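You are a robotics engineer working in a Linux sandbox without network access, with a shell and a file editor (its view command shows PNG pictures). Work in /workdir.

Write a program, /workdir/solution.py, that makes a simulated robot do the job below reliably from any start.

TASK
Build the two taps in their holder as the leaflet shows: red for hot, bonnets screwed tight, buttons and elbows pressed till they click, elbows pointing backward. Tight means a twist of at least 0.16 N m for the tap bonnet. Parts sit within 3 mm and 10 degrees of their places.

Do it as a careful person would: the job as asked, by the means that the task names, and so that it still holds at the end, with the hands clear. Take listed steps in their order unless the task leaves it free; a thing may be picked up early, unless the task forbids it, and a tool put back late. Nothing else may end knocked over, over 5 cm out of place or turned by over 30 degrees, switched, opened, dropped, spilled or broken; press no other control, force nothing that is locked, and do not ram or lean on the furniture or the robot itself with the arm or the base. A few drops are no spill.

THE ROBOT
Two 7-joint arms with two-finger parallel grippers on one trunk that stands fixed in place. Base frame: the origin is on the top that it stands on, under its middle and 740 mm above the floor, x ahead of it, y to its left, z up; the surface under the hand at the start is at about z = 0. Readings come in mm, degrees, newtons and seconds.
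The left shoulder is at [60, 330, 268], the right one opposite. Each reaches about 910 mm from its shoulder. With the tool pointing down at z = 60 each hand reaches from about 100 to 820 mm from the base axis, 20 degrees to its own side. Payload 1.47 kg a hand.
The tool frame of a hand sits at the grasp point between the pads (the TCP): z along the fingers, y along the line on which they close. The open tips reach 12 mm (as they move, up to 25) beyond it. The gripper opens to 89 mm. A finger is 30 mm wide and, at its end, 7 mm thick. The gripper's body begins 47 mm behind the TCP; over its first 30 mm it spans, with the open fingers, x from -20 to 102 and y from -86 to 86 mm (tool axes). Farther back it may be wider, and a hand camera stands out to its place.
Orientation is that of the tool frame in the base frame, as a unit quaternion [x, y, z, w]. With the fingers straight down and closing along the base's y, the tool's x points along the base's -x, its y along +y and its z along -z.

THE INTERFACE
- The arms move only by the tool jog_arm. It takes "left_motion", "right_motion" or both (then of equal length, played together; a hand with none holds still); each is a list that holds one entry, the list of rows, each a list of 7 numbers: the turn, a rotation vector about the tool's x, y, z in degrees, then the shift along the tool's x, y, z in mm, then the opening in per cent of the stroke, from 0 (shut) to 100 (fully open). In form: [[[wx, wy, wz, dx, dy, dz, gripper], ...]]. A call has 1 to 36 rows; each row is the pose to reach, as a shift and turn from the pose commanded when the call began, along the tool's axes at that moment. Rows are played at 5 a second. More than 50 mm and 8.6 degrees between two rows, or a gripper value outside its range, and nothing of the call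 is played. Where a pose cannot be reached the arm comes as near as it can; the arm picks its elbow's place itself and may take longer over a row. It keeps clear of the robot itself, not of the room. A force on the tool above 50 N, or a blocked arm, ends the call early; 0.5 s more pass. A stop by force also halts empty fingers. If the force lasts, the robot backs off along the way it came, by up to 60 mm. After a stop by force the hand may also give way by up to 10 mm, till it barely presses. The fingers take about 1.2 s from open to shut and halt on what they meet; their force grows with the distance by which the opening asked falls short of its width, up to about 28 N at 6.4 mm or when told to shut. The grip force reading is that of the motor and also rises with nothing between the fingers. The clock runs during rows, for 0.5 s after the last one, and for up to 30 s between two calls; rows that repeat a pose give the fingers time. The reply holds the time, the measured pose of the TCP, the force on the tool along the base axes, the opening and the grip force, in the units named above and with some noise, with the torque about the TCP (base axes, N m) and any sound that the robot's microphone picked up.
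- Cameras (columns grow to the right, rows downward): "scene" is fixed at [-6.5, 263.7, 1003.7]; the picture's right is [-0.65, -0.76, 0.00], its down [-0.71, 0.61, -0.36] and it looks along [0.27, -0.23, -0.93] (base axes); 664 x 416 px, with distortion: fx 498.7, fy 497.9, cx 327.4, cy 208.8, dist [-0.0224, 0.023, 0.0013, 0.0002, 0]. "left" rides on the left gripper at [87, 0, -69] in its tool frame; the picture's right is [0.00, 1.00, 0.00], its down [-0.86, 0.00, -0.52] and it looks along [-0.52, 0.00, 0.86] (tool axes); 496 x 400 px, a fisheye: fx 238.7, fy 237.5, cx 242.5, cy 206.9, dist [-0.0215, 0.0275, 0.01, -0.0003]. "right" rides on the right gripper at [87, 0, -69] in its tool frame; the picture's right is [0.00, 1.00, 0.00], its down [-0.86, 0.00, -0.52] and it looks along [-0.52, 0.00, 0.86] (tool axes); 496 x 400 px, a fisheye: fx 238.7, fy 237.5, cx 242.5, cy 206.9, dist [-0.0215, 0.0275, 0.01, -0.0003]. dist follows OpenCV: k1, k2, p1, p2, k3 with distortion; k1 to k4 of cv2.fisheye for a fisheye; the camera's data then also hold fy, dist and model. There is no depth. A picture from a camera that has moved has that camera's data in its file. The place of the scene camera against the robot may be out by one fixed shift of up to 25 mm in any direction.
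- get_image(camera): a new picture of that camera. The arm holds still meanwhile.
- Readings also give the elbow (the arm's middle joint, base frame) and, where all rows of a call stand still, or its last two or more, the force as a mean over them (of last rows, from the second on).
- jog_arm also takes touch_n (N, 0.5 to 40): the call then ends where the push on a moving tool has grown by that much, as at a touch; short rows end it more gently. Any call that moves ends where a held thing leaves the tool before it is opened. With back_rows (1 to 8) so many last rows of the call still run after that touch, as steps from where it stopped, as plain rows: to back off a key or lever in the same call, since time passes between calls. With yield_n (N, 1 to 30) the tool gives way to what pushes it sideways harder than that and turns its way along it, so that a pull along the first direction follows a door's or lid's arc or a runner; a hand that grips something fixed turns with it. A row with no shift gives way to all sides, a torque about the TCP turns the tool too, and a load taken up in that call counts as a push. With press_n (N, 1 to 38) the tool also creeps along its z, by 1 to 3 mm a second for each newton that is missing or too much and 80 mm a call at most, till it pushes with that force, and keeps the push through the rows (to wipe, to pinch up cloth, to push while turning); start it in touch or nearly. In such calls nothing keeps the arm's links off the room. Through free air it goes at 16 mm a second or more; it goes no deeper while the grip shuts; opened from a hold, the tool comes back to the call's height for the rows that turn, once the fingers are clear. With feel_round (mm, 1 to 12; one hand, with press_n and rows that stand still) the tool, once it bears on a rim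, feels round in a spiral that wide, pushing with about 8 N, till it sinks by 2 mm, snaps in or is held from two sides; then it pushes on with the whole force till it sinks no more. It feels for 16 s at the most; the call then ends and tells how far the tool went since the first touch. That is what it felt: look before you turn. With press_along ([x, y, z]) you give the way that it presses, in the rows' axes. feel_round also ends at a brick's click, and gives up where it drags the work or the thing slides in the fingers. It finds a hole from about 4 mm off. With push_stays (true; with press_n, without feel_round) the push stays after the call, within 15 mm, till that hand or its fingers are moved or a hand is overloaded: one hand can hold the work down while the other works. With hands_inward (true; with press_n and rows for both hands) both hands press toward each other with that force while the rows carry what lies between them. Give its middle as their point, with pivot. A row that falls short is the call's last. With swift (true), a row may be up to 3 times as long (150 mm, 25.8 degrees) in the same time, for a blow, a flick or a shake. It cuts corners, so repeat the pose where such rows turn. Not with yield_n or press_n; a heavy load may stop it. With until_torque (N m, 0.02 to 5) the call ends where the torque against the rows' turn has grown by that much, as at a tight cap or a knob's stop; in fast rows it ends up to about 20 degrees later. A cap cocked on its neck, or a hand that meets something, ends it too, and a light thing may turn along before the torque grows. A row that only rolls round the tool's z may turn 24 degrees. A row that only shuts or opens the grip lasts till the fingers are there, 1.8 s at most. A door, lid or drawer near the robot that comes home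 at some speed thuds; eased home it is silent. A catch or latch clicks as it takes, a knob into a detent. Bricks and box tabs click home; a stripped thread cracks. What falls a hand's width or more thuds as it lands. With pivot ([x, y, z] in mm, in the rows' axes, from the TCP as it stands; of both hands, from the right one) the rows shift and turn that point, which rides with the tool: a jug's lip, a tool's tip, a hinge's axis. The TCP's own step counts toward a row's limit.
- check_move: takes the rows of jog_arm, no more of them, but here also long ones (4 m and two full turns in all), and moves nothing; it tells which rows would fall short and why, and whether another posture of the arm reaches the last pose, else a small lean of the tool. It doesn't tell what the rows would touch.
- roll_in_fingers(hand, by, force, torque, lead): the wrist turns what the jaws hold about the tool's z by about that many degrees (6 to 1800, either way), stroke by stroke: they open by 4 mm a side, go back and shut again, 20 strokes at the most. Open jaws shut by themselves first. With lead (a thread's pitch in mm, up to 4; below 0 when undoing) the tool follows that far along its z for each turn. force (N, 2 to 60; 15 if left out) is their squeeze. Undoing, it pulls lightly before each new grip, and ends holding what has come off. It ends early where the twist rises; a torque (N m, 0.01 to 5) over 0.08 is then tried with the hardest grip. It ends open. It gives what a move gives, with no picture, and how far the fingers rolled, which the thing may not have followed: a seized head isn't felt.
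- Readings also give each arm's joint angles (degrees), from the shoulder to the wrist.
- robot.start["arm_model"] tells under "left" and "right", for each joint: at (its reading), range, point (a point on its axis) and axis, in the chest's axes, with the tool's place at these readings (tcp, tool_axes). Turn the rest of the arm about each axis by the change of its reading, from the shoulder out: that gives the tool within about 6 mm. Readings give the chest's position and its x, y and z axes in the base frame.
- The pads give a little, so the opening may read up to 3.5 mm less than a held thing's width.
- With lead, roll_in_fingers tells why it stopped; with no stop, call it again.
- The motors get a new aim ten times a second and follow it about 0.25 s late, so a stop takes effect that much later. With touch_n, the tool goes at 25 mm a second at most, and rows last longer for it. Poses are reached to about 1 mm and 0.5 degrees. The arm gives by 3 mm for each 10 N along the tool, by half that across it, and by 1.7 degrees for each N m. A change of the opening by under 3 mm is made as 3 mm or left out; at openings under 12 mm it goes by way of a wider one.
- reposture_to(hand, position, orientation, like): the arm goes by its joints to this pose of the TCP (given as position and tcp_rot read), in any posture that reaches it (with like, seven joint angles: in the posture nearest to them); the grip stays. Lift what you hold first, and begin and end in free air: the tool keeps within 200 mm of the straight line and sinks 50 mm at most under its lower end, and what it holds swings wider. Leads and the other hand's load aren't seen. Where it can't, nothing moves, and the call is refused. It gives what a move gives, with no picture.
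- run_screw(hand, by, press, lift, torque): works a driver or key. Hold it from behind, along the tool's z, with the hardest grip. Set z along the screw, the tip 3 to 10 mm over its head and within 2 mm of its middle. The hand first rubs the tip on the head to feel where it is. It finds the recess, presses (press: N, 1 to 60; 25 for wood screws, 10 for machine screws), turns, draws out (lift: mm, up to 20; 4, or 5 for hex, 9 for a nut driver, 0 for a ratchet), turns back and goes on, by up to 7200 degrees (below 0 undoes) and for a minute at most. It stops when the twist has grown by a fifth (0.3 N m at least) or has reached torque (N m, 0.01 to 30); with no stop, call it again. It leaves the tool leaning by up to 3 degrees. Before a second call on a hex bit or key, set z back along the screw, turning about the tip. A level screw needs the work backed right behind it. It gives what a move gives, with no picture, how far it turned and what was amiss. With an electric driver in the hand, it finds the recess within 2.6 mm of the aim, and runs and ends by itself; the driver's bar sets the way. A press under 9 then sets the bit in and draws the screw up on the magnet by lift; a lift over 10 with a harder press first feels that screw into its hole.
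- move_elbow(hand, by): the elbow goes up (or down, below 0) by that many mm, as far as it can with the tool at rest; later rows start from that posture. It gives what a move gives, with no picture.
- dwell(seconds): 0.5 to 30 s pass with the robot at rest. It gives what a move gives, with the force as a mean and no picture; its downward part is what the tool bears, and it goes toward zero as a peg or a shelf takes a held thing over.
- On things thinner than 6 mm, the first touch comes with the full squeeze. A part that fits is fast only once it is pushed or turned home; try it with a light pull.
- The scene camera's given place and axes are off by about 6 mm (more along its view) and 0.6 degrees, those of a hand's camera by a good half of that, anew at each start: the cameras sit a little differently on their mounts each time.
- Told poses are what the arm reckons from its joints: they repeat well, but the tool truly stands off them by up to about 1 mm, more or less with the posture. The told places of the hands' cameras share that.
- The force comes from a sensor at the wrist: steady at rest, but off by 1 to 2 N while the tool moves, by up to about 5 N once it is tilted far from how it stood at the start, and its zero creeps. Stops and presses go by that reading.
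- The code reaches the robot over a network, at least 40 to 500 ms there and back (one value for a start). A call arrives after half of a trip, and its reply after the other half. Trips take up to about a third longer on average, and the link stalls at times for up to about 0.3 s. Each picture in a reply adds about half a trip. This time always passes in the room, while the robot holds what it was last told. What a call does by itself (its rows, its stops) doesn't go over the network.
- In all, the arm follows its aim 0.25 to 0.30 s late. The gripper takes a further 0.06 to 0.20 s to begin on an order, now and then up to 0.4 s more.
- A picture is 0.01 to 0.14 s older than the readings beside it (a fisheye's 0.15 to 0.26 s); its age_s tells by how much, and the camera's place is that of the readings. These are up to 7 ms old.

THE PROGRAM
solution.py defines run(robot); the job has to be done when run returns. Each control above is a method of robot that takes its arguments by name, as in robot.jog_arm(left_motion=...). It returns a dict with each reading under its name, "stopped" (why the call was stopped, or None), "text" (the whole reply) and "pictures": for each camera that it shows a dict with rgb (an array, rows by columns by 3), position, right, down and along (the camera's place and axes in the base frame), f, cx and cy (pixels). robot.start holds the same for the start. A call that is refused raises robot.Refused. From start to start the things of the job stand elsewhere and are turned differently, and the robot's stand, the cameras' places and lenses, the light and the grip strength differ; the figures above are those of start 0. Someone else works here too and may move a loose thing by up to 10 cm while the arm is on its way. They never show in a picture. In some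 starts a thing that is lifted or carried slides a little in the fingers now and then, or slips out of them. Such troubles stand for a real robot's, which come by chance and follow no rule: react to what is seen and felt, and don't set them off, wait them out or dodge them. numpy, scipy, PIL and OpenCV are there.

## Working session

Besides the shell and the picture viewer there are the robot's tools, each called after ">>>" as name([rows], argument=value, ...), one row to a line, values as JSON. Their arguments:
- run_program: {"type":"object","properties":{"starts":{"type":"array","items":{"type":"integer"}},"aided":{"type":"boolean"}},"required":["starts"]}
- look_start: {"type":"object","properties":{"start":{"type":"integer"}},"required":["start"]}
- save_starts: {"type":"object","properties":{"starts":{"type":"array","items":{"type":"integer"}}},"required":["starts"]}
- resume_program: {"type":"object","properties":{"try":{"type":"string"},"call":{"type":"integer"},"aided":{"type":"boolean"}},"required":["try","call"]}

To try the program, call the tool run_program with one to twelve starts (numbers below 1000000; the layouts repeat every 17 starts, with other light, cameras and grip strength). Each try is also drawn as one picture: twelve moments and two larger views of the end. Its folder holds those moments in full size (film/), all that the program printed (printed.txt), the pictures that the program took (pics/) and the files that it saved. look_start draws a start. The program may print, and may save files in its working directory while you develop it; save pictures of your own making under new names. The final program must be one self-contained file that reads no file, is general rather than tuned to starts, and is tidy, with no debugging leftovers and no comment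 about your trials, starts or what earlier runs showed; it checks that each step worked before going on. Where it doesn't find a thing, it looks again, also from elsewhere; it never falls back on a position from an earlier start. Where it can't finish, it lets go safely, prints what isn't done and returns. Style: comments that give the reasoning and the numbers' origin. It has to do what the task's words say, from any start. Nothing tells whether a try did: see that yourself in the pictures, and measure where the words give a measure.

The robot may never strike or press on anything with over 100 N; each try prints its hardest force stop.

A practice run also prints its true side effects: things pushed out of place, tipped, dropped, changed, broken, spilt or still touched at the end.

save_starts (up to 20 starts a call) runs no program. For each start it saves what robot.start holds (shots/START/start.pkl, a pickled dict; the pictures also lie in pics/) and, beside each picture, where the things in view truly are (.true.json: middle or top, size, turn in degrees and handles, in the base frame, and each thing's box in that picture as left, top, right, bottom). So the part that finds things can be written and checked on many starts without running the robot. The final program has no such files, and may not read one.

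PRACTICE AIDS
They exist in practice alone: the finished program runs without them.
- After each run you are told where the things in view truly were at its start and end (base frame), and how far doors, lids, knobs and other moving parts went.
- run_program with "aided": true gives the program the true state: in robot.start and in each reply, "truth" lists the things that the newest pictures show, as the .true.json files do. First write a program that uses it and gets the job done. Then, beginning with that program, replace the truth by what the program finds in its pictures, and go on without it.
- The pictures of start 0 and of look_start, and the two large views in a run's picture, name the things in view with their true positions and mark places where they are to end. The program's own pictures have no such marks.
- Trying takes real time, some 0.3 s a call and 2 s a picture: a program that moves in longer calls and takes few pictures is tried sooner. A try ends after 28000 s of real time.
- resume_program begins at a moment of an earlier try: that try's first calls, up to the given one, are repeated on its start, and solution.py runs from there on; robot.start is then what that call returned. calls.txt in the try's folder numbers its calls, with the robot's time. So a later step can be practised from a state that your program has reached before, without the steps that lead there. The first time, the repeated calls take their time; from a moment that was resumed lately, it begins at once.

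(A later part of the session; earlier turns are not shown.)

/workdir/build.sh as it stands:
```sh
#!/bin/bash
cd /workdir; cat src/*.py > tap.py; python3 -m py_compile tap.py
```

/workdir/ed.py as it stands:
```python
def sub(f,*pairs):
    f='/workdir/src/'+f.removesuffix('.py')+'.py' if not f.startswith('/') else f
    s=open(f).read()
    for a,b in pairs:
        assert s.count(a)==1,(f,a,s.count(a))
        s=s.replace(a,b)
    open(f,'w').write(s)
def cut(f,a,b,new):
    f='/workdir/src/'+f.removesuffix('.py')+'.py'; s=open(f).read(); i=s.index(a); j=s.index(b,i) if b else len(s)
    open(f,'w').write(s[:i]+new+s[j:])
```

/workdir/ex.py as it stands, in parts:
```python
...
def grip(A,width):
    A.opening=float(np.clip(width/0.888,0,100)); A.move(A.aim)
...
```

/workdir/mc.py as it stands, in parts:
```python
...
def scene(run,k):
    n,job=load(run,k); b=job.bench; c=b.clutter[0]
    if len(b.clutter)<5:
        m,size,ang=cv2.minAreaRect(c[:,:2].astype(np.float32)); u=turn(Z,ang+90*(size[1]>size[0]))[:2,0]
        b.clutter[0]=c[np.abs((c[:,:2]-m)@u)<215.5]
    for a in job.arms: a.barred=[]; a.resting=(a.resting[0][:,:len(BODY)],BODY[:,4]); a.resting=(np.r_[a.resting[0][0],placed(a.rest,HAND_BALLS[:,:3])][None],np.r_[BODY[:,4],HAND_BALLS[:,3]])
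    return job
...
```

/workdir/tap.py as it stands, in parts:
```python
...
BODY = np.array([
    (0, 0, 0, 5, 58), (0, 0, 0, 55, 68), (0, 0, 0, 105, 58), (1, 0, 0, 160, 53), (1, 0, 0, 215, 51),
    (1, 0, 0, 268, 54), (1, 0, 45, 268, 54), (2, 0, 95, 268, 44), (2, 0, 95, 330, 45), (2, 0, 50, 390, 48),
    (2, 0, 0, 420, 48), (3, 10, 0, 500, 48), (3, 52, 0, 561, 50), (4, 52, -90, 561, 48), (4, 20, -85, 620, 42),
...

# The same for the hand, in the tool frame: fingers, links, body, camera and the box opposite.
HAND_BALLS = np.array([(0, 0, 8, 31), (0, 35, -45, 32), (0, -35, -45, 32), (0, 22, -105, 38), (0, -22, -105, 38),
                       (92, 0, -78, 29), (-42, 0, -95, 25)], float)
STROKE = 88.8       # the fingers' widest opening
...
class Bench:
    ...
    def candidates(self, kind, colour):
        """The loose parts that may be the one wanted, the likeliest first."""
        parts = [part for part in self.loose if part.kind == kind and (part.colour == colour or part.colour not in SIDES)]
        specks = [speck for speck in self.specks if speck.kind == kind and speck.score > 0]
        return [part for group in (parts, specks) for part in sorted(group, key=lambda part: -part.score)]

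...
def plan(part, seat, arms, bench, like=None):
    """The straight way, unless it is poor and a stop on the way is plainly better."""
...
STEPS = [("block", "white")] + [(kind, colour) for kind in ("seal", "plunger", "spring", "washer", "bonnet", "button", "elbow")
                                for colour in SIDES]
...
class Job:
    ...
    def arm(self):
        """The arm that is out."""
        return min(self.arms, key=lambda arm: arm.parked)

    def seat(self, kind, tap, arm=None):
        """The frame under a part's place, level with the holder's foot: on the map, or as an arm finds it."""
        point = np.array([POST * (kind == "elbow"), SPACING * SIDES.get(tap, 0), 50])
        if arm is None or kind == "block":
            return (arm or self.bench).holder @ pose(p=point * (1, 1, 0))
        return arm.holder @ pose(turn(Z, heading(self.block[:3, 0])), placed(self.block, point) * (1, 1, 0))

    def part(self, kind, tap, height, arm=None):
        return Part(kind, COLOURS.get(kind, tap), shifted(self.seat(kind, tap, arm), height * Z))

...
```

```bash
cd /workdir && cat src/60_finding.py src/70_survey.py
```

```text
# ---------------------------------------------------------------- finding the parts

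KINDS = {"orange": ["seal"], "brass": ["washer"], "red": ["plunger", "button", "elbow"],
         "blue": ["plunger", "button", "elbow"]}


class Part:
    """A part: its kind, its colour (white or steel if it has no strong one), its pose and how well that fits."""

    def __init__(self, kind, colour, T, score=0.0):
        self.kind, self.colour, self.T, self.score = kind, colour, T, score
        self.shape = SHAPES[kind]

    @property
    def middle(self):
        return placed(self.T, self.shape.middle)

    @property
    def cloud(self):
        return placed(self.T, self.shape.cloud)

    def edges(self, eye, among=()):
        """The edge points that show from an eye, among other parts: the outline by its colour, creases by their shading."""
        edges, outline, visible = (array[0] for array in self.shape.edges(eye[None]))
        for other in among:
            T = np.linalg.inv(other.T) @ self.T
            visible &= other.shape.misses(placed(T, eye[None]), placed(T, edges[None, :, 0] + edges[:, 2]))[1][0]
        drops = outline[:, None, None] * np.array(DROPS.get(self.colour, (0, 0, 0)))
        return np.concatenate([edges, drops], 1)[visible]


def best_views(shots, point, radius, count=6):
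    """The nearest pictures that show all round a point."""
    around = point + radius * np.array([X, -X, Y, -Y, 0.5 * Z, -0.3 * Z])
    shots = sorted(shots, key=lambda shot: np.linalg.norm(shot.eye - point))
    return [shot for shot in shots[:3 * count] if unit(shot.eye - point)[2] > 0.55 and shot.sees(around).all()][:count]


def edge_field(shot, colour, window, zoom):
    """Where a part of the colour may have an edge in a window of a picture, with zoom pixels to the millimetre."""
    if colour in HUES:
        # The colour's strength is scaled to run from 0 to 1; blurred as it is, its edge then has a slope of a quarter.
        strength = np.maximum(cv2.GaussianBlur(shot.rgb[window] / shot.cast, (0, 0), 0.8) @ np.float32(DROPS[colour]), 0)
        most, tint = (cv2.dilate(image, np.ones((7, 7))) for image in (strength, shot.tints([colour], window)))
        return -4 * np.dstack(np.gradient(strength)[::-1]) * (tint / (most + 3))[..., None]
    # White and steel may be lighter or darker than what is behind them, so only an edge's direction counts.
    texture = shot.texture(1.0 if colour == "steel" else 0.6, window)
    field = texture[..., :2] / (texture[..., 2:] + 8 * shot.grain)
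    # Wire glints in spots, which tells a coil from the straight edge of something else.
    return field * np.minimum(shot.spots(1.5 * zoom, window) / 1.5, 1)[..., None] if colour == "steel" else field


def match(kind, colour, poses, views, within, step):
    """Of the poses, each shifted on the level by up to within, the one whose edges the pictures bear out best."""
    shape, steps = SHAPES[kind], np.arange(-within, within + 0.01, step)
    offsets = np.array([(x, y, 0) for x in steps for y in steps if np.hypot(x, y) < within + step])
    scores, counts = np.zeros((len(poses), len(offsets))), np.zeros(len(poses))
    middle = placed(poses, shape.middle[None]).mean((0, 1))
    for shot in views:
        edges, outline, visible = shape.edges(placed(np.linalg.inv(poses), shot.eye[None])[:, 0])
        shows = outline if colour in HUES else visible
        which = np.nonzero(shows)[0]
        uv, _, normal = shot.trace(carried(poses[which], edges[shows]))
        pixels = uv[:, None] + (shot.project(middle + offsets) - shot.project(middle))
        low, high = (np.clip(bound, 0, shot.rgb.shape[1::-1]).astype(int) for bound in (uv.min(0) - 30, uv.max(0) + 30))
        field = edge_field(shot, colour, np.s_[low[1]:high[1], low[0]:high[0]], shot.scale[0] / np.linalg.norm(middle - shot.eye))
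        if colour not in HUES:
            normal = np.c_[normal[:, 0] ** 2 - normal[:, 1] ** 2, 2 * normal[:, 0] * normal[:, 1]]
        fits = np.einsum("ijk,ik->ij", shot.sample(pixels - low, field), normal.astype(np.float32))
        scores += np.add.reduceat(fits, np.searchsorted(which, np.arange(len(poses))))
        counts += shows.sum(1)
    # An edge that is not there counts against the pose, so that a larger shape does not win by its size.
    # Few things lie upside down, so that needs more proof.
    gain = scores - (((0.05 if shape.coils else 0.3) + 0.08 * (poses[:, 2, 2] < -0.5)) * counts)[:, None]
    best, offset = np.unravel_index(gain.argmax(), gain.shape)
    return Part(kind, colour, shifted(poses[best], offsets[offset]), scores[best, offset] / counts[best]), gain.max() / len(views)


def recognise(kinds, colour, place, floors, shots, within=6.0):
    """The part, in one of its resting poses near a place, that fits the pictures best; None if they do not show it."""
    fits = []
    for kind in kinds:
        shape = SHAPES[kind]
        views = best_views(shots, place * (1, 1, 0) + (floors[0] + shape.middle[2]) * Z, shape.radius + 5)
        poses = np.array([pose(turn(Z, yaw), (*place[:2], floor)) @ rest for floor in floors for rest in shape.rests
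                          for yaw in ([0] if shape.round and abs(rest[2, 2]) > 0.99 else range(0, 360, 15))])
        if views:
            fits.append(match(kind, colour, poses, views, within, 1.2))
    return max(fits, key=lambda fit: fit[1])[0] if fits else None


def block_at(chamber, shots):
    """The whole block, given one of its chambers."""
    views = best_views(shots, chamber.middle, 60, 4) or best_views(shots, chamber.middle, 20, 4)
    part = chamber
    for yaws, within in ((range(0, 360, 6), 1.2), (np.arange(-4, 4.1), 2.4)):
        yaws = heading(part.T[:3, 0]) + np.array(yaws)
        poses = np.array([pose(turn(Z, yaw), chamber.T[:3, 3]) @ pose(p=y * Y) for yaw in yaws for y in TAPS])
        halves = [match("block", "white", half, views, within, 1.2) for half in np.array_split(poses, 4)]
        part = max(halves, key=lambda fit: fit[1])[0]
    return part


def refine(part, shots, tilt=0.0, rise=0.0, among=()):
    """Fits a part's pose closely, by the edges that other parts do not hide.

    tilt (degrees) and rise (mm) say how freely it may leave the pose it has.
    """
    middle, start = part.middle, part.T
    if part.shape.coils:
        # Thin wire has no edges to speak of, so the search is repeated in finer steps.
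        yaws = [0] if abs(start[2, 2]) > 0.99 else range(-12, 13, 3)
        poses = np.array([pose(turn(Z, yaw), middle) @ shifted(start, -middle) for yaw in yaws])
        return match(part.kind, part.colour, poses, best_views(shots, middle, 10) or shots, 1.5, 0.3)[0]

    def place(x, shot):
        return pose(turn(x[3:], 1), middle + x[:3]) @ shifted(start, -middle)

    x, agree = adjust(place, lambda eye: part.edges(eye, among), np.array([5, 5, rise, tilt, tilt, 15]) + 0.001, shots, (3, 2, 2))
    return Part(part.kind, part.colour, place(x, None), agree)


def settle(part, shots):
    """A loose part's pose, closely. It lies as it would on a level unless it plainly leans on an edge."""
    free = part
    for _ in range(2):
        free = refine(free, shots, tilt=10, rise=3)
    leaning = np.linalg.norm(rotvec(free.T[:3, :3] @ part.T[:3, :3].T)[:2]) > 8
    level = refine(part, shots, rise=0.5)
    return free if leaning and free.score > level.score + 0.05 else level


def plan_views(shots, low, high, levels):
    """Maps of the bench at some heights, 2 mm to a cell: each strong colour, how spotted it is and how dark."""
    axes = [np.arange(a, b, 2.0) for a, b in zip(low, high)]
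    grid = np.stack(np.meshgrid(*axes, [0], indexing="ij"), -1)[:, :, 0]
    total = np.zeros((len(levels), *grid.shape[:2], 7), np.float32)
    for shot in shots:
        window = tuple(slice(*np.searchsorted(axis, middle + np.array([-1.2, 1.2]) * shot.eye[2]))
                       for axis, middle in zip(axes, shot.eye))
        if grid[window].size:
            light = shot.light()
            images = shot.tints(HUES), np.dstack([shot.spots(3 * shot.scale[0] / shot.eye[2]),
                                                  np.percentile(light[:220], 75) - light, np.ones_like(light)])
            for level, z in zip(total, levels):
                points = grid[window] + z * Z
                uv, weight = shot.project(points), shot.sees(points) * np.clip(unit(shot.eye - points)[..., 2] - 0.6, 0, 1)
                level[window] += weight[..., None] * np.dstack([shot.sample(uv, image) for image in images])
    maps = np.moveaxis(total[..., :-1] / (total[..., -1:] + 0.03), -1, 0)
    return grid, dict(zip((*HUES, "spots", "dark"), maps), seen=total[0, ..., -1])


def board_in(shots, grid, dark):
    """The parts board, a dark rectangle of 220 by 190 mm, or None."""
    # What a disc of 70 mm cannot enter is a part at the board's edge.
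    inner = ndimage.distance_transform_edt(ndimage.binary_fill_holes(dark)) > 17
    labels, count = ndimage.label(inner)
    for label in range(1, count + 1):
        middle, size, angle = cv2.minAreaRect(grid[labels == label][:, :2].astype(np.float32))
        if abs(min(size) + 70 - 190) < 15 and abs(max(size) + 70 - 220) < 15:
            first = pose(turn(Z, angle + 90 * (size[1] > size[0])), (*middle, 0))
            corners = np.array([(110, 95, BOARD), (-110, 95, BOARD), (-110, -95, BOARD), (110, -95, BOARD)])
            edges = np.concatenate([line(a, b, np.cross(unit(b - a), Z), -BRIGHT, 20) for a, b in zip(corners, np.roll(corners, -1, 0))])

            def place(x, shot):
                return first @ pose(turn(Z, x[2]), (*x[:2], 0))

            return place(adjust(place, lambda eye: edges, (5, 5, 3), best_views(shots, first[:3, 3], 20), (4, 2))[0], None)
    return None


class Bench:
    """What is known to stand where."""

    def __init__(self, arms):
        # The mast between the arms with its foot and bracket, and the arms' feet with their flanges and plugs.
        # A wall behind the mast keeps the arms in front of it.
        self.fixed = [tube(30, 600, 600, 1.5), tube(50, 48, 48, 1.5), box((-110, -35, 103), (67, 35, 103), 1.5),
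                      box((-250, -25, 600), (0, 25, 600), 1.5)]
        self.fixed += [cloud + arm.foot for arm in arms for cloud in (
            tube(65, 22, 22, 1.5), tube(50, 200, 200, 1.5), box((-100, -40, 70), (-45, 40, 70), 1.5))]
        self.holder = self.board = None
        self.missed = []   # the kinds of the parts that have gone missing, and where they last were
        self.clutter, self.rails, self.pegs = [], [], []
        self.loose, self.fitted = [], []
        self.specks = []   # small grey things, which may be springs that were not seen well enough

    def room(self, without=None):
        clouds = self.fixed + self.clutter + self.rails + self.pegs
        clouds += [part.cloud for part in self.loose + self.fitted if part is not without]
        clouds += [tube(3, 10, 10, 1) + speck.T[:3, 3] for speck in self.specks if speck is not without]
        if self.holder is not None:
            # The plate, the tabs by which it is screwed down, and the sockets.
            clouds += [placed(self.holder, cloud) for cloud in (
                box((-49, -84, PLATE), (67, 84, PLATE), 1), box((-12, -104, PLATE), (12, 104, PLATE), 1),
                *(tube(14, SOCKET_TOP, SOCKET_TOP, 1, (0, y)) for y in TAPS))]
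        if self.board is not None:
            clouds.append(placed(self.board, box((-110, -95, BOARD), (110, 95, BOARD), 1)))
        # Till stock is taken, the block counts as the tallest loose part; any part may come to stand on the board.
        tallest = max([SHAPES["bonnet"].height] + [part.shape.height for part in self.loose]) if self.clutter else 56
        return Room(clouds, tallest + BOARD + 4)

    def floors(self, point, margin=12):
        """The heights on which something at a point may stand."""
        heights = [0.0]
        for T, middle, half, top in ((self.board, (0, 0), (110, 95), BOARD), (self.holder, (9, 0), (58, 84), PLATE)):
            if T is not None:
                inside = (half - np.abs(placed(np.linalg.inv(T), point)[:2] - middle)).min()
                heights = [top] if inside > margin else heights + [top] * int(inside > -margin)
        return heights

    def clearings(self, room):
        """Places on the bare bench near the holder with 50 mm free all round, the roomiest first."""
        free = ndimage.distance_transform_edt(room.grown[1] == 0)
        places = np.array([(x, self.holder[1, 3] + y, 0) for x in range(160, 481, 20) for y in range(-400, 401, 20)])
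        width = free.take(room.cells(places)).clip(None, 130) - np.linalg.norm(places - self.holder[:3, 3], axis=1) / 20
        found = []
        for place in places[np.argsort(-width)]:
            if free.take(room.cells(place)) > 50 and all(np.linalg.norm(place - other) > 90 for other in found):
                found.append(place)
        return found

    def candidates(self, kind, colour):
        """The loose parts that may be the one wanted, the likeliest first."""
        parts = [part for part in self.loose if part.kind == kind and (part.colour == colour or part.colour not in SIDES)]
        specks = [speck for speck in self.specks if speck.kind == kind and speck.score > 0]
        return [part for group in (parts, specks) for part in sorted(group, key=lambda part: -part.score)]

    def forget(self, part):
        self.loose, self.specks = ([other for other in group if other is not part] for group in (self.loose, self.specks))

    def chart(self, shots):
        """Takes stock of the whole bench. The parts lie within 490 mm to either side of the holder."""
        points = clutter_in(shots)
        leaflet, on_it = leaflet_in(points)
        points = points[~on_it]
        # What the pictures do not cover is kept clear of: cartons may stand from 630 mm ahead, and the next
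        # workplace's leaflet to either side.
        y = self.holder[1, 3]
        unseen = [box((630, -700, 100), (750, 900, 100), 2),
                  *(box((470, y + side * 560, 280), (750, y + side * 1000, 280), 2) for side in (1, -1))]
        # What is higher than the block, the tallest of the parts, is clutter for sure.
        self.clutter = [leaflet, filled(points[points[:, 2] > 64]), *unseen]
        self.scan(shots, np.array([300, y, 0]), np.array([340, 490]), close=False)
        # Low edges that belong to no part are clutter too.
        parts = spatial.KDTree(np.concatenate([part.cloud[:, :2] for part in self.loose] + [np.zeros((1, 2))]))
        self.clutter.append(filled(points[parts.query(points[:, :2])[0] > 16]))
        things = spatial.KDTree(np.concatenate(self.clutter)[:, :2])
        self.specks = [speck for speck in self.specks if things.query(speck.middle[:2])[0] > 10]

    def scan(self, shots, middle, half, close):
        """Looks for loose parts within half (x and y) of a point, and takes down what it finds."""
        grid, maps = plan_views(shots, middle[:2] - half, middle[:2] + half, (7, 20, 56))
        local = placed(np.linalg.inv(self.holder), grid)
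        local[..., 1] = np.abs(local[..., 1])
        if self.board is None:
            self.board = board_in(shots, grid, (maps["dark"][0] > 0.4) & (np.abs(local[..., :2] - (9, 0)) > (64, 90)).any(-1))
        # Nothing is looked for at the rim of what was seen, nor among the things of the next workplace to the left.
        seen = maps["seen"] > (0.5 if close else 0.2)
        inner = ndimage.binary_erosion(seen, iterations=8) & (grid[..., 0] > -90) & (grid[..., 1] < self.holder[1, 3] + 510)
        taken = ~seen | (np.linalg.norm(local[..., :2] - (0, SPACING), axis=-1) < 16)

        def cells(points):
            return tuple(np.rint((points[..., :2] - grid[0, 0, :2]) / 2).astype(int).clip(0, np.array(taken.shape) - 1).T)

        def take(cloud, margin):
            free = np.ones_like(taken)
            free[cells(cloud)] = False
            taken[ndimage.distance_transform_edt(free) <= margin / 2] = True

        def peaks(level, least):
            spots = maps["spots"][level]
            top = (spots == ndimage.maximum_filter(spots, 7)) & (spots > least) & inner & ~taken
            return grid[top][np.argsort(-spots[top])]

        take(np.concatenate(self.fixed + self.clutter + [part.cloud for part in self.fitted]), 3)
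        label = (np.abs(local[..., :2] - (-34, SPACING)) < (14, 31)).all(-1)
        found = []
        for colour, kinds in KINDS.items():
            labels, count = ndimage.label((maps[colour][:2].max(0) > 0.5) & ~taken & ~(label & (colour in SIDES)))
            for patch in (labels == k + 1 for k in range(count)):
                # The smallest part, a washer on its edge, covers 90 square mm; an elbow, blurred by its height, 1300.
                if 12 < patch.sum() < 400 and inner[patch].any():
                    place = grid[patch].mean(0)
                    part = recognise(kinds, colour, place, self.floors(place) + [RAIL] * (colour == "brass"), shots)
                    if part is not None and part.score > 0.35:
                        found.append(part)
        if self.board is not None and not self.rails:
            # Rails and pegs are as dark as the board. A rail lies under each washer, a peg 55 mm from it across the board's middle.
            for part in found:
                if part.kind == "washer" and part.T[2, 3] > PLATE + 1:
                    x, y, _ = placed(np.linalg.inv(self.board), part.middle)
                    self.rails.append(placed(self.board, box((x - 15, y - 4, RAIL), (x + 15, y + 4, RAIL), 1)))
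                    self.pegs.append(placed(self.board, tube(3.5, 15, 15, 1, (x - 55 * np.sign(x), y))))
        for cloud in [part.cloud for part in found] + self.rails:
            take(cloud, 5)
        # The labels' letters, the screws in the tabs and the corners of plate and board make spots too.
        taken |= label | (np.linalg.norm(local[..., :2] - (0, 97), axis=-1) < 14)
        take(placed(self.holder, np.array([(x, y, 0) for x in (-49, 67) for y in (-84, 84)])), 6)
        if self.board is not None:
            take(placed(self.board, np.array([(x, y, 0) for x in (-110, 110) for y in (-95, 95)])), 6)
        if not self.fitted:
            chambers = [recognise(["chamber"], "white", place, self.floors(place), shots, 12) for place in peaks(2, 2.5)[:25]]
            chambers = sorted((part for part in chambers if part is not None and part.score > 0.45), key=lambda part: -part.score)
            blocks = [block_at(chamber, shots) for chamber in chambers[:2]]
            if blocks and max(block.score for block in blocks) > 0.35:
                found.append(max(blocks, key=lambda block: block.score))
                take(found[-1].cloud, 8)
        for place in peaks(1, 2.5):
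            if not taken[cells(place)]:
                part = recognise(["bonnet"], "white", place, self.floors(place), shots, 12)
                if part is not None and part.score > 0.5 and not taken[cells(part.middle)]:
                    found.append(part)
                    take(part.cloud, 6)
        specks = []
        take(np.concatenate(self.clutter), 10)
        for place in peaks(0, 1.8):
            part = None if taken[cells(place)] else recognise(["spring"], "steel", place, self.floors(place), shots, 3.6)
            on_peg = any(np.linalg.norm((peg.mean(0) - place)[:2]) < 6 for peg in self.pegs)
            if part is not None and part.score > (0.5 if on_peg else 0.3):
                found.append(part)
                take(part.cloud, 4)
            elif part is not None:
                # From afar a spring on the grey bench is no more than a speck; on the dark board it stands out.
                likely = not close and max(self.floors(place, 0)) == 0
                specks.append(Part("spring", "steel", pose(p=place + max(self.floors(place, 0)) * Z),
                                   likely * (part.score + 0.1 * maps["spots"][0][cells(place)])))

        def same_place(a, b):
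            return np.linalg.norm((a.middle - b.middle)[:2]) < 12

        # Close pictures show their middle well. Elsewhere they are no better than those before, and a miss proves nothing.
        known = [part for part in self.loose if not close or np.linalg.norm((part.middle - middle)[:2]) > 45]
        found = [new for new in found if not any(same_place(old, new) and old.kind != new.kind and old.score > new.score for old in known)]
        self.loose = [old for old in known if not any(same_place(old, new) for new in found)] + found
        self.specks = [speck for speck in [old for old in self.specks if not inner[cells(old.middle)]] + specks
                       if not any(same_place(speck, part) for part in self.loose)]


# ---------------------------------------------------------------- looking round

def pictures_from(arm, poses, room, count=None):
    """Pictures from those of the poses that the arm can reach, up to a count."""
    shots = []
    for T in poses:
        if len(shots) != count and arm.postures(T[None], room)[1][0] > 0:
            with contextlib.suppress(NoWay):
                arm.travel(T, room, 0.0)
                shots.append(arm.look())
    return shots


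def sweep(arm, room, wanted, turned=0):
    """Pictures from two arcs round the arm's foot, 210 mm up, where their y is wanted."""
    stations = [(bearing + turned, 390, 210, 90) for bearing in range(-52, 53, 13)]
    stations += [(bearing + turned, 270, 210, 270) for bearing in range(91, -72, -18)]
    return pictures_from(arm, [T for T in (arm.station(*station) for station in stations) if wanted(T[1, 3])], room)


def survey(arms, bench):
    """Finds the holder, learns on it how the cameras are mounted, and takes stock of the bench."""
    room, shots, seen = bench.room(), [], []
    for arm in arms:
        arm.park(room)
    for turned in (0, 7):
        if not seen:
            shots += [shot for arm in arms for shot in sweep(arm, room, lambda y: abs(y) < 400, turned)]
            seen = [T for T in map(holder_in, shots) if T is not None]
    if not seen:
        raise Trouble("the holder was not found")
    holder = min(seen, key=lambda T: sum(np.linalg.norm(T[:3, 3] - other[:3, 3]) for other in seen))
    middle = placed(holder, np.array([-17, 0, 15.0]))
    for arm in arms[::-1]:
        # Views from all round and with some lean tell the mount from the holder's place; the last are spares.
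        views = [(35, 0, 8), (35, 0, 30), (110, 20, 25), (110, 0, 8), (180, -20, 10), (180, 0, 30), (250, 0, 8), (325, 20, 25),
                 (325, 0, 8), (285, 0, 25), (250, 20, 25), (215, 0, 15), (145, 0, 25), (70, -15, 10), (70, 15, 25)]
        poses = [view_of(middle, heading(middle - arm.foot) + arm.sign * twist, lean, 175, off) for twist, lean, off in views]
        try:
            calibrate(arm, pictures_from(arm, poses, room, 9))
        except Trouble:
            calibrate(arm, pictures_from(arm, [shifted(T, 25 * Z) for T in poses[::-1]], room))
        shots += sweep(arm, room, lambda y: abs(y) >= 400 and abs(y - holder[1, 3]) < 600)
        mine = [shot for shot in shots if shot.side == arm.side]
        arm.cast = np.median([shot.cast for shot in mine], 0)
        for shot in mine:
            shot.mount(arm.mount)
            shot.cast = arm.cast
    bench.holder = between(arms[0].holder, arms[1].holder, 0.5)
    bench.chart(shots)


def look_round(arm, bench, point, distance, count, R):
    """Pictures of a point from above and from round about, with the hand turned as nearly like R as may be."""
    room, shots = bench.room(), []
    hand = np.r_[finger_points(0), hand_points(0)]
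    facing = heading(R[:, 1]) - 90
    for slant, bearing in ((22, 90), (0, 0), (22, -90), (27, 180), (25, 135), (25, -135), (24, 0), (24, 45), (24, -45)):
        way = turn(Z, facing + bearing) @ turn(Y, slant) @ Z
        if len(shots) == count or room.headroom(point + np.arange(60, distance, 5)[:, None] * way, 5) < 0:
            continue
        options = [(yaw, lean, far) for yaw in range(-180, 180, 20) for lean in (0, -20, 20) for far in (0, 40, 90)]
        poses = np.array([pose(tool_axes(facing + yaw, lean), point + (distance + far) * way) @ pose(p=-CAMERA)
                          for yaw, lean, far in options])
        # The point has to lie well inside the picture, and short of the fingers.
        sight, cloud = -way @ poses[:, :3, :3], placed(poses, hand)
        good = (np.abs(np.degrees(np.arctan2(-sight[:, 0], sight[:, 2])) - 13) < 16) & (np.abs(sight[:, 1]) < 0.6)
        good &= (room.headroom(cloud, 14) > 10) & (cloud[..., 2].min(1) > room.loose_top + 10)
        if good.any():
            poses, cost = poses[good], (np.abs(options) / (60, 25, 35)).sum(1)[good]
            merit = arm.postures(poses, room)[1]
            best = np.argsort(np.where(merit > 0, cost - 2 * merit, np.inf))[:2]
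            shots += pictures_from(arm, poses[best], room, 1)
    return shots


def nearest_arm(arms, point):
    return min(arms, key=lambda arm: np.linalg.norm(point - arm.foot))


def inspect(arm, bench, part, R):
    """The part as close pictures show it, or None if it is not there; what lies round it is taken down anew."""
    shots = look_round(arm, bench, part.middle, 190 if part.kind == "block" else 160, 4, R)
    if len(shots) < 2:
        raise Trouble(f"the {arm.side} camera gets no view of it")
    known = part in bench.loose
    bench.forget(part)
    before = bench.loose
    bench.scan(shots, part.middle, np.full(2, 130 if part.kind == "block" else 90), close=True)
    for seen in bench.candidates(part.kind, part.colour):
        if np.linalg.norm(seen.middle - part.middle) < 25 and seen in bench.loose and seen not in before:
            bench.forget(seen)
            bench.loose.append(settle(seen, shots))
            return bench.loose[-1]
    if known:
        bench.missed.append((part.kind, part.middle))
    return None


def search(arms, bench, point):
    """Looks round a point from higher up; with no point, over the whole bench."""
    if point is None:
        room, y = bench.room(), bench.holder[1, 3]
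        shots = [shot for arm in arms for shot in sweep(arm, room, lambda there: abs(there - y) < 650, 5)]
        bench.scan(shots, np.array([300, y, 0]), np.array([340, 600]), close=False)
    else:
        arm, point = nearest_arm(arms, point), point * (1, 1, 0)
        R, shots = tool_axes(heading(point - arm.foot) + 90 * arm.sign), []
        for axes in (R, turn(Z, 180 * arm.sign) @ R):
            shots += look_round(arm, bench, point, 260, 3, axes)
        bench.scan(shots, point, np.full(2, 200), close=False)


def find(kind, colour, seat, arms, bench):
    """A loose part of a kind as the arm that is to take it has just seen it, and the plan for it."""
    everywhere = False
    while True:
        for _ in range(8):
            parts = bench.candidates(kind, colour)
            if not parts:
                break
            part, looked = parts[0], []
            best = plan(part, seat, arms, bench)
            arm = best.arm or nearest_arm(arms, part.middle)
            # Each arm reckons places a little differently, so the one that takes the part has to have seen it.
            while part is not None and arm not in looked:
                R = best.grip.pick[:3, :3] if best.arm else tool_axes(heading(part.middle - arm.foot) + 90 * arm.sign)
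                part = inspect(arm, bench, part, R)
                looked.append(arm)
                if part is not None:
                    best = plan(part, seat, arms, bench, R)
                    arm = best.arm or arm
            if part is not None:
                if best.arm is None:
                    for arm in arms:
                        arm.barred = []
                    raise Trouble("no way was found to take it to its place")
                return part, best
        places = [place for lost, place in bench.missed if lost == kind]
        if everywhere:
            raise Trouble("it was not found")
        everywhere = not places
        bench.missed = [entry for entry in bench.missed if everywhere or entry[1] is not places[-1]]
        search(arms, bench, None if everywhere else places[-1])
```

```bash
cd /workdir && cat dev.py mc.py diag.py mp.py; cat src/20_camera.py | sed -n 1,200p
```

```text
"""Development harness: logs to log.txt, compares with truth, saves state for resuming."""
import sys,pickle,time,copy,traceback,glob,os,functools
import tap
from tap import *
np.set_printoptions(precision=1,suppress=True,linewidth=220)
class G: n=0; t=0; truth=[]; job=None; shots=[]; f=None; reply={}
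def log(*a):
    if G.f is None: G.f=open('log.txt','w')
    print(f'{G.n:4d}',*a,file=G.f,flush=True)
class Proxy:
    def __init__(s,r): s._r=r; s.start=r.start; s.Refused=r.Refused
    def __getattr__(s,k):
        f=getattr(s._r,k)
        def call(**kw):
            G.n+=1
            try: r=f(**kw)
            except s.Refused as e: log('REFUSED',k,str(e)[:200]); raise
            G.t=r.get('t',G.t); G.reply=r
            if r.get('truth'): t=r['truth']; G.truth=t.get('things',t) if isinstance(t,dict) else t
            if r.get('stopped') or r.get('heard'):
                side='left' if 'left_motion' in kw or kw.get('hand')=='left' else 'right'
                log('   *',k,(r.get('stopped') or '')[:70],r.get('heard') or '',r.get(side+'_contact_force'))
            return r
        return call
def true(kind,p):
    c=[t for t in G.truth if kind in t['name']]
    return min(c,key=lambda t:np.linalg.norm(np.array(t['centre'])-p)) if c else None
def centre(part):
    z={'plunger':23,'bonnet':12,'block':28,'elbow':13.5}.get(part.kind,part.shape.middle[2])
    return placed(part.T,np.array([22.5*(part.kind=='block')+8*(part.kind=='elbow'),0,z]))
def vs(part,R=np.eye(3)):
    t=true(part.kind,part.middle)
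    return '' if t is None else f"true-est {(np.array(t['centre'])-centre(part))@R} tilt {t['tilt']}/{np.degrees(np.arccos(part.T[2,2].clip(-1,1))):.0f}"
def wrapf(owner,name,after=None,before=None):
    f=getattr(owner,name)
    @functools.wraps(f)
    def g(*a,**k):
        if before: before(*a,**k)
        try: r=f(*a,**k)
        except Trouble as e:
            if not getattr(e,'told',0): e.told=1; log('TROUBLE in',name,e)
            raise
        if after: after(r,*a,**k)
        return r
    setattr(owner,name,g)
lean=lambda T:round(np.degrees(np.arcsin(T[2,0].clip(-1,1))))
def shot_after(r,s,*a):
    m=copy.copy(s); m.rgb=None; m.n=G.n; s.n=G.n; G.shots.append(m)
Part.__getstate__=lambda s:{k:v for k,v in s.__dict__.items() if k!='shape'}
def _set(s,d): s.__dict__.update(d); s.shape=SHAPES[s.kind]
Part.__setstate__=_set
def save(job,kind,tap_):
    k=len(job.done); log(f'==== {k} {kind} {tap_} t{G.t:.0f} cpu{time.process_time():.0f}')
    b=copy.copy(job.bench); b.fixed=None
    if not os.path.exists('clutter.pkl'): pickle.dump([c.astype(np.float32) for c in b.clutter],open('clutter.pkl','wb'))
    b.clutter=None
    arms=[{a:v for a,v in A.__dict__.items() if a not in('robot','other')} for A in job.arms]
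    pickle.dump((G.n,b,arms,{a:v for a,v in job.__dict__.items() if a not in('robot','arms','bench')}),open(f'state{k:02d}.pkl','wb'))
    pickle.dump(G.shots,open('shots.pkl','wb'))
def load(folder,k,robot=None):
    n,b,arms,rest=pickle.load(open(f'{folder}/state{k:02d}.pkl','rb'))
    job=Job.__new__(Job); job.__dict__.update(rest); job.robot=robot; job.arms=[]
    for d in arms:
        A=Arm.__new__(Arm); A.__dict__.update(d); A.robot=robot; job.arms.append(A)
    job.arms[0].other,job.arms[1].other=job.arms[::-1]
    fresh=Bench(job.arms)
    for a,v in fresh.__dict__.items(): b.__dict__.setdefault(a,v)
    b.fixed=fresh.fixed; b.clutter=[c.astype(float) for c in pickle.load(open(f'{folder}/clutter.pkl','rb'))]; job.bench=b
    return n,job
def shots(folder,a=0,b=10**9):
    out=[]
    files=sorted((f for f in glob.glob(f'{folder}/pics/*.png') if not os.path.basename(f).startswith('000')),key=lambda f:int(os.path.basename(f).split('_')[0]))
    meta=pickle.load(open(f'{folder}/shots.pkl','rb'))
    for s,f in zip(meta,files[len(files)-len(meta):]):
        if a<=s.n<=b:
            s.rgb=cv2.imread(f)[...,::-1].astype(np.float32); out.append(s)
    return out
def hook():
    wrapf(Shot,'__init__',shot_after)
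    wrapf(Job,'fit',before=save)
    wrapf(Arm,'reposture',lambda r,A,q:r or log('   repost failed',A.side,A.q.round(),q.round()))
    wrapf(Arm,'travel')
    wrapf(tap,'calibrate',lambda r,arm,sh:log('cal',arm.side,len(sh),round(r,2),arm.mount,arm.holder[:3,3]))
    wrapf(tap,'survey',lambda r,arms,b:log('found',sorted((p.kind[:4]+p.colour[0]) for p in b.loose),[round(float(s.score),2) for s in b.specks if s.score>.2]))
    wrapf(tap,'look_round',lambda r,arm,b,p,d,c,R:len(r)<c and log(' views',len(r),'of',c))
    wrapf(tap,'inspect',lambda r,arm,b,p,R:log(' inspect',arm.side,p.kind,p.middle,'GONE' if r is None else f'score {r.score:.2f} moved {r.middle-p.middle} {vs(r)}'))
    wrapf(tap,'search',lambda r,arms,b,p:log(' search',p,[(q.kind,q.middle.round()) for q in b.loose]))
    wrapf(tap,'pick',lambda r,arm,g,room:log(' picked',arm.side,'lean',lean(g.pick),'w',round(g.worth,1),'width',arm.width,'grip at',placed(g.held,np.mean(GRIPS[g.part.kind][:2])*Z)))
    wrapf(tap,'put_down',lambda r,arm,g,T,room:log(' put down',T[:3,3]))
    wrapf(tap,'has_slid',lambda r,arm,g:log(' in hand',r[0],r[1],round(r[2],2),'w',arm.width,'lean',lean(arm.pose),vs(Part(g.part.kind,g.part.colour,arm.pose@g.held),arm.pose[:3,:3])))
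    def at_let(arm,g):
        T=np.linalg.inv(arm.holder)@arm.pose@g.held; log(' let go at',T[:3,3],'F',arm.force,'w',arm.width)
    wrapf(tap,'let_go',before=at_let)
    for n in('insert','carry','find','upright'): wrapf(tap,n)
    wrapf(Job,'sits',lambda r,job,k,t:r is None and log(' NOT SEATED'))
    wrapf(tap,'press',lambda r,arm,T,m,room:log(' press',r))
    def looked(r,job,kind,tp):
        p=r; H=np.linalg.inv(job.arm.holder); T=None if p is None else H@p.T
        log(' look',kind,'block',job.block[:3,3],rotvec(job.block[:3,:3]),'part',None if p is None else f'{T[:3,3]} rot {rotvec(T[:3,:3])} score {p.score:.2f} {vs(p)}','stem',job.stems.get(tp) if kind in('plunger','spring','washer') else '')
    wrapf(Job,'look',looked)
    wrapf(Job,'screw',lambda r,job,tp,h:log(' screwed',r))
    wrapf(Job,'aim_elbow',lambda r,job,tp,spin:log(' turned elbow',round(spin)))
def finish():
    log(f'END t{G.t:.0f} cpu{time.process_time():.0f}'); pickle.dump(G.shots,open('shots.pkl','wb'))
def run(robot):
    hook()
    try: tap.run(Proxy(robot))
    except Exception: log(traceback.format_exc()); print('CRASH',traceback.format_exc()[-150:])
    finish()
def resume(robot,folder,k,last=15):
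    hook(); robot=Proxy(robot); G.n,job=load('/workdir/runs/'+folder,k,robot)
    try:
        for step in STEPS[k:last]: job.fit(*step)
        print('done')
    except Trouble as e: print('Stopped',e)
    except Exception: log(traceback.format_exc()); print('CRASH',traceback.format_exc()[-150:])
    try: job.clear_hands()
    finally: finish()
# planner coverage on random placements in real maps
from diag import *
def scene(run,k):
    n,job=load(run,k); b=job.bench; c=b.clutter[0]
    if len(b.clutter)<5:
        m,size,ang=cv2.minAreaRect(c[:,:2].astype(np.float32)); u=turn(Z,ang+90*(size[1]>size[0]))[:2,0]
        b.clutter[0]=c[np.abs((c[:,:2]-m)@u)<215.5]
    for a in job.arms: a.barred=[]; a.resting=(a.resting[0][:,:len(BODY)],BODY[:,4]); a.resting=(np.r_[a.resting[0][0],placed(a.rest,HAND_BALLS[:,:3])][None],np.r_[BODY[:,4],HAND_BALLS[:,3]])
    return job
def sample(seed):
    rng=np.random.default_rng(seed)
    while True:
        run=f'runs/030_start{rng.choice([136,137,138,140,142,146,147,148,150,151,152])}'; k=rng.choice([0,1,2,3,4,5,6,9,10,11,12,13,14])
        if os.path.exists(f'{run}/state{k:02d}.pkl'): break
    job=scene(run,k); b=job.bench; kind,col=STEPS[k]; c=b.candidates(kind,col)
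    if c: b.forget(c[0])
    room=b.room(); sh=SHAPES[kind]
    while True:
        p=np.array([rng.uniform(20,600),b.holder[1,3]+rng.uniform(-450,400),0]); fl=b.floors(p,25 if kind!='block' else 70)
        if len(fl)>1 or fl[0]==PLATE or min(np.linalg.norm(p-a.foot) for a in job.arms)<88+45*(kind=='block'): continue
        rest=sh.rests[rng.integers(2) if kind=='elbow' or (kind!='block' and rng.random()<.2) else 0]
        part=Part(kind,COLOURS.get(kind,col),pose(turn(Z,rng.uniform(0,360)),p+fl[0]*Z)@rest,1.)
        if room.grown[14].take(room.cells(part.cloud)).max()<=fl[0]+.5: break
    b.loose.append(part); return job,part,job.seat(kind,col),run[-3:],k
if __name__=='__main__':
    seeds=range(*map(int,sys.argv[1].split(':'))) if ':' in sys.argv[1] else map(int,sys.argv[1:])
    for seed in seeds:
        job,part,seat,run,k=sample(seed); t=time.time(); P=plan(part,seat,job.arms,job.bench)
        print(seed,run,part.kind,'up' if part.T[2,2]>.9 else 'lie',part.middle[:2].round(),'FAIL' if P.arm is None else f"{'relay' if P.stop is not None else 'direct'} {P.worth:.1f}",f'{time.time()-t:.0f}s',flush=True)
from mp import *
def diag(job,part,seat,leans=range(-90,91,10),spare=14,top=12):
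    b=job.bench; room,whole=b.room(without=part),b.room()
    ways=grips(part,seat,room,leans,spare)+([] if seat is not None else outer_grips(part,room,spare))
    print(len(ways),'grips'); rows=[]
    for g in ways:
        T=g.pick[None]; w=g.open
        m=room.elbowroom(placed(T,hand_points(w)),4)[0]
        c=whole.elbowroom(placed(standing_off(T),np.r_[finger_points(w),hand_points(w)]),2)[0]
        if m<1: continue
        for arm in job.arms:
            best=None
            for sw in (0,25,-25,50,-50):
                P=np.concatenate([T,standing_off(T),pose(p=50*Z)@standing_off(T)])
                q,ex=arm.inverse(P,sw)
                if ex.all():
                    r=(min(arm.gap(P,q,room).min()-12,(arm.play(q).min()-4)*2.5),sw,arm.gap(P,q,room).round(),arm.play(q).round(),q[0].round())
                    best=r if best is None or r[0]>best[0] else best
            if best: rows.append((min(best[0],m),arm.side,'yaw',round(heading(T[0,:3,1])-90),'lean',lean(T[0]),'w',round(g.worth,1),'hand',m,c,*best[1:]))
    for r in sorted(rows,key=lambda r:-r[0])[:top]: print(*r[1:])
    print(len(rows),'rows')
from dev import *
from vw import *
def mapim(room,c,half,n=400,top=150):
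    h=room.grown[1]; i,j=int(c[0]-Room.CORNER[0]),int(c[1]-Room.CORNER[1])
    h=np.pad(h,300)[i+300-half:i+300+half,j+300-half:j+300+half][::-1,::-1]
    im=cv2.applyColorMap(np.clip(np.sqrt(h/top)*255,0,255).astype(np.uint8),cv2.COLORMAP_TURBO)[...,::-1]
    return cv2.resize(im,(n,n),interpolation=cv2.INTER_NEAREST).astype(np.float32)
def near(S,c,k,half,n=400):
    S=sorted([s for s in S if s.sees(np.array([c]))[0]],key=lambda s:np.linalg.norm(s.eye-c))[:k]
    return [label(vcrop(s,c,half,n,up=X),f'{s.n} {s.eye.round()}') for s in S]
# ---------------------------------------------------------------- pictures

CAMERA = np.array([87.0, 0.0, -69.0])   # the hand camera in the tool frame

# The range of hues (degrees) and the least saturation of each strong colour.
HUES = {"red": (-25, 11, 0.36), "orange": (11, 31, 0.42), "brass": (31, 62, 0.42), "blue": (195, 245, 0.42)}
# The mix of red, green and blue that drops from each colour to anything grey, black or white.
DROPS = {"red": (1, -0.6, -0.4), "orange": (1, -0.2, -0.8), "brass": (0.6, 0.4, -1), "blue": (-0.8, -0.2, 1)}
BRIGHT = np.ones(3) / 3
WHOLE = np.s_[:, :]


class Shot:
    """One picture of a hand camera, with the pose of the tool that took it."""

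    def __init__(self, picture, arm):
        self.rgb = picture["rgb"].astype(np.float32)
        self.side, self.tool, self.width = arm.side, arm.pose.copy(), arm.width
        axes = np.array([picture["right"], picture["down"], picture["along"]]).T
        self.told = np.array(picture["position"], float), Rotation.from_matrix(axes).as_matrix()
        self.focal = np.array([picture["f"], picture["fy"]])
        self.middle = np.array([picture["cx"], picture["cy"]])
        self.lens = np.r_[1.0, picture["dist"]][::-1]
        self.mount(arm.mount)
        self.gauge()
        if arm.cast is not None:
            self.cast = arm.cast

    def gauge(self):
        """Bare bench, smooth and nearly grey, fills most of a picture: it shows the colour cast and the grain."""
        bench = np.s_[:220, 60:-60]
        seen = self.rgb[bench][::4, ::4].reshape(-1, 3) + 1
        self.cast = np.clip(np.median(seen / seen.mean(1, keepdims=True), 0), 0.88, 1.12).astype(np.float32)
        self.grain = float(np.median(np.sum(self.slopes(bench) ** 2, 2))) + 1e-6

    def mount(self, error):
        """Correct the told camera by a shift (mm), a turn (degrees) and a zoom (per cent)."""
        eye, axes = self.told
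        self.eye = eye + axes @ error[:3]
        self.axes = axes @ turn(error[3:6], 1)
        self.scale = self.focal * (1 + error[6] / 100)

    def project(self, points):
        q = (points - self.eye) @ self.axes
        r = np.hypot(q[..., 0], q[..., 1]) + 1e-12
        angle = np.arctan2(r, q[..., 2])
        return q[..., :2] * (angle * np.polyval(self.lens, angle ** 2) / r)[..., None] * self.scale + self.middle

    def rays(self, pixels):
        q = (np.asarray(pixels, float) - self.middle) / self.scale
        r = np.linalg.norm(q, axis=-1, keepdims=True) + 1e-12
        angle = r
        for _ in range(6):
            angle = r / np.polyval(self.lens, angle ** 2)
        return np.concatenate([q / r * np.sin(angle), np.cos(angle)], -1) @ self.axes.T

    def at_height(self, pixels, z):
        ray = self.rays(pixels)
        return self.eye + ray * ((z - self.eye[2]) / np.minimum(ray[..., 2:], -1e-3))

    def holds(self, pixels):
        """Whether pixels lie in the picture and in the fisheye's circle."""
        rows, columns = self.rgb.shape[:2]
        inside = (pixels > 3).all(-1) & (pixels < (columns - 4, rows - 4)).all(-1)
        return inside & (np.linalg.norm(pixels - self.middle, axis=-1) < 1.1 * self.focal[0])

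    def sees(self, points):
        """Whether points lie in the picture and are not hidden by the hand itself."""
        seen = self.holds(self.project(points))
        inward = np.linalg.inv(self.tool)
        eye = placed(inward, self.eye)
        ray = np.moveaxis(placed(inward, points) - eye + 1e-9, -1, 0)
        for corners in (*finger_boxes(self.width), *link_boxes(self.width)):
            a, b = ([(corner[k] - eye[k]) / ray[k] for k in range(3)] for corner in corners)
            seen &= np.minimum(a, b).max(0) > np.minimum(np.maximum(a, b).min(0), 0.99)
        return seen

    def trace(self, edges):
        """For edge points in the base frame: their pixels, and the ways along and out of the edge there."""
        uv, along, out = (self.project(edges[:, 0] + nudge) for nudge in (0, 0.1 * edges[:, 1], 0.1 * edges[:, 2]))
        along = unit(along - uv)
        normal = along[:, ::-1] * (1, -1)
        return uv, along, normal * np.sign(np.sum(normal * (out - uv), 1))[:, None]

    def sample(self, pixels, image=None, how=cv2.INTER_LINEAR):
        # OpenCV takes no more than 32767 rows at once.
        return np.concatenate([cv2.remap(self.rgb if image is None else image, uv[..., 0], uv[..., 1], how, borderMode=cv2.BORDER_REPLICATE)
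                               for uv in np.array_split(pixels.astype(np.float32), len(pixels) // 30000 + 1)])

    def light(self, window=WHOLE):
        """The logarithm of the brightness, in which an edge is as strong in shadow as in light."""
        return np.log(self.rgb[window].mean(2) + 25)

    def slopes(self, window=WHOLE):
        return np.dstack(np.gradient(cv2.GaussianBlur(self.light(window), (0, 0), 0.8))[::-1])

    def texture(self, blur, window=WHOLE):
        """The squared slopes round each pixel: two numbers for their direction, at twice its angle, and their sum."""
        u, v = np.moveaxis(self.slopes(window), 2, 0)
        return cv2.GaussianBlur(np.dstack([u * u - v * v, 2 * u * v, u * u + v * v]), (0, 0), blur)

    def spots(self, blur, window=WHOLE):
        """How much slope there is in all directions at once, as small round things have and straight edges have not."""
        texture = self.texture(blur, window)
        return np.log1p((texture[..., 2] - np.hypot(texture[..., 0], texture[..., 1])) / (2 * self.grain))

    def tints(self, colours, window=WHOLE):
        """From 0 to 1, how surely each pixel has each of the colours, whatever the light on it."""
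        smooth = cv2.GaussianBlur(self.rgb[window], (0, 0), 0.7) / self.cast
        hue, saturation, value = np.moveaxis(cv2.cvtColor(smooth, cv2.COLOR_RGB2HSV), 2, 0)
        strength = saturation * value / (value + 8)
        return np.dstack([((hue - low) % 360 < high - low) * np.clip((strength - least) / 0.2 + 0.5, 0, 1)
                          for low, high, least in map(HUES.get, colours)])

    def blobs(self, colour):
        """The outlines of the patches of one of the strong colours."""
        mask = (self.tints([colour])[..., 0] > 0.5).astype(np.uint8)
        outlines = cv2.findContours(mask, cv2.RETR_EXTERNAL, cv2.CHAIN_APPROX_NONE)[0]
        return [outline[:, 0].astype(float) for outline in outlines if len(outline) > 12]


# ---------------------------------------------------------------- fitting shapes to edges
#
# An edge point is four vectors: its place, the edge's direction, the way out of the shape, and the
# mix of red, green and blue that drops along that way (all zero: any change counts).

def ring(middle, radius, drop, count=48):
    angle = np.arange(count)[:, None] * 2 * np.pi / count
    out = X * np.cos(angle) + Y * np.sin(angle)
    return np.stack([middle + radius * out, np.cross(Z, out), out, np.tile(drop, (count, 1))], 1)


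def line(a, b, out, drop, count):
    share = (np.arange(count)[:, None] + 1) / (count + 1)
    return np.stack([a + (b - a) * share, *(np.tile(v, (count, 1)) for v in (unit(b - a), out, drop))], 1)


def carried(T, edges):
    """The places and directions of edge points in the frame above T, which may be one frame for each."""
    edges = edges[:, :3] @ np.swapaxes(T[..., :3, :3], -1, -2)
    edges[:, 0] += T[..., :3, 3]
    return edges


def find_edges(shot, T, edges, reach):
    """Searches across each edge; gives the pixel found, the way out in the picture and a trust from 0 to 1."""
    uv, along, normal = shot.trace(carried(T, edges))
    offsets = np.arange(-reach - 2, reach + 2.01, 0.25)
    track = uv[:, None] + normal[:, None] * offsets[:, None]
    profile = np.mean([shot.sample(track + along[:, None] * k, how=cv2.INTER_CUBIC) for k in (-1, 0, 1)], 0)
    slope = -4 * ndimage.gaussian_filter1d(profile, 2, axis=1, order=1)
    drop = edges[:, 3]
    slope = np.where(drop.any(1)[:, None], np.sum(slope * drop[:, None], 2), np.abs(slope).mean(2))
    peaks = (slope >= np.roll(slope, 1, 1)) & (slope >= np.roll(slope, -1, 1)) & (np.abs(offsets) <= reach)
    score = np.where(peaks, slope * (1 - 0.5 * (offsets / reach) ** 2), 0)
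    row, best = np.arange(len(edges)), np.clip(score.argmax(1), 1, len(offsets) - 2)
    a, b, c = (slope[row, best + k] for k in (-1, 0, 1))
    offset = np.clip(offsets[best] + 0.125 * (a - c) / np.minimum(a - 2 * b + c, -1e-6), -reach, reach)
    # The grain gives slopes of about 2 grey levels a pixel; 8 is an edge for sure.
    return uv + normal * offset[:, None], normal, np.clip(score[row, best] / 8, 0, 1) ** 2


def adjust(place, edges, spread, shots, reaches):
    """Robust least squares of a shape's edges in several pictures.

    place(x, shot) is the shape's pose for the unknowns x, which are 0 give or take spread;
    edges(eye) lists its edge points as seen from eye. Gives x and the share of edges that agree.
    """
    x, stiffness = np.zeros(len(spread)), 1 / np.square(spread)
    for reach in reaches:
        seen = []
        for shot in shots:
            T = place(x, shot)
            points = edges(placed(np.linalg.inv(T), shot.eye))
            points = points[shot.sees(placed(T, points[:, 0]))]
            if len(points):
                seen.append((shot, points[:, 0], *find_edges(shot, T, points, reach)))
        if not seen:
            return x, 0.0

        def misses(x):
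            parts = []
            for shot, points, found, normal, _ in seen:
                points = placed(place(x, shot), points)
                parts.append(np.sum((shot.project(points) - found) * normal, 1))
            return np.concatenate(parts)

        trust, miss = np.concatenate([entry[-1] for entry in seen]), misses(x)
        J = np.array([(misses(x + 0.01 * e) - miss) / 0.01 for e in np.eye(len(x))]).T
        step = np.zeros(len(x))
        for k in range(8):
            weight = trust / (1 + ((miss + J @ step) / max(0.4, reach * 0.6 ** k)) ** 2)
            step = -np.linalg.solve(J.T @ (J * weight[:, None]) + np.diag(stiffness), J.T @ (weight * miss) + stiffness * x)
        x = x + step
    return x, float(np.mean((np.abs(misses(x)) < 1) & (trust > 0.25)))
```

```bash
cd /workdir && cat > e.py <<'EOF'
from ed import *
sub('30_arm',
("""    (0, 0, 0, 5, 58), (0, 0, 0, 55, 68), (0, 0, 0, 105, 58), (1, 0, 0, 160, 53), (1, 0, 0, 215, 51),
    (1, 0, 0, 268, 54), (1, 0, 45, 268, 54), (2, 0, 95, 268, 44),""",
"""    (0, 0, 0, 5, 58), (0, 0, 0, 55, 72), (0, 0, 0, 105, 60), (1, 0, 0, 160, 57), (1, 0, 0, 215, 52),
    (1, 0, 0, 268, 57), (1, 0, 45, 268, 54), (2, 0, 95, 268, 40),"""),
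("""# The same for the hand, in the tool frame: fingers, links, body, camera and the box opposite.
HAND_BALLS = np.array([(0, 0, 8, 31), (0, 35, -45, 32), (0, -35, -45, 32), (0, 22, -105, 38), (0, -22, -105, 38),
                       (92, 0, -78, 29), (-42, 0, -95, 25)], float)""",
"""# The same for the hand, in the tool frame: the fingers' tips, the fingers, their links, the body, the camera and the box opposite.
HAND_BALLS = np.array([(x, side * y, z, radius) for side in (1, -1) for x, y, z, radius in (
    (8, 15, 17, 13), (-8, 15, 17, 13), (0, 18, -8, 20), (0, 36, -42, 30), (0, 22, -90, 38))] + [(92, 0, -78, 26), (-42, 0, -95, 23)], float)"""))
EOF
python3 e.py && ./build.sh
cat > d.py <<'EOF'
from mc import *
job=scene('runs/030_start136',3)
for k in (3,4):
  try:
    job=scene('runs/030_start136',k)
  except Exception as e: print(e); continue
  kind,col=STEPS[k]; part=job.bench.candidates(kind,col)[0]; t=time.time()
  P=plan(part,job.seat(kind,col),job.arms,job.bench); print(k,part.middle,P.worth,P.arm and P.arm.side,P.stop is not None,P.grip and lean(P.grip.pick),time.time()-t)
EOF
python3 d.py; python3 mc.py 36 122 136 151
```

```text
3 [110.  247.6   7.4] -inf None False None 1.2504785060882568
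[Errno 2] No such file or directory: 'runs/030_start136/state04.pkl'
36 142 seal up [ 146. -282.] relay 5.6 6s
122 151 button up [ 122. -399.] FAIL 4s
136 152 seal up [  61. -422.] FAIL 3s
151 150 spring up [ 130. -273.] FAIL 3s
```

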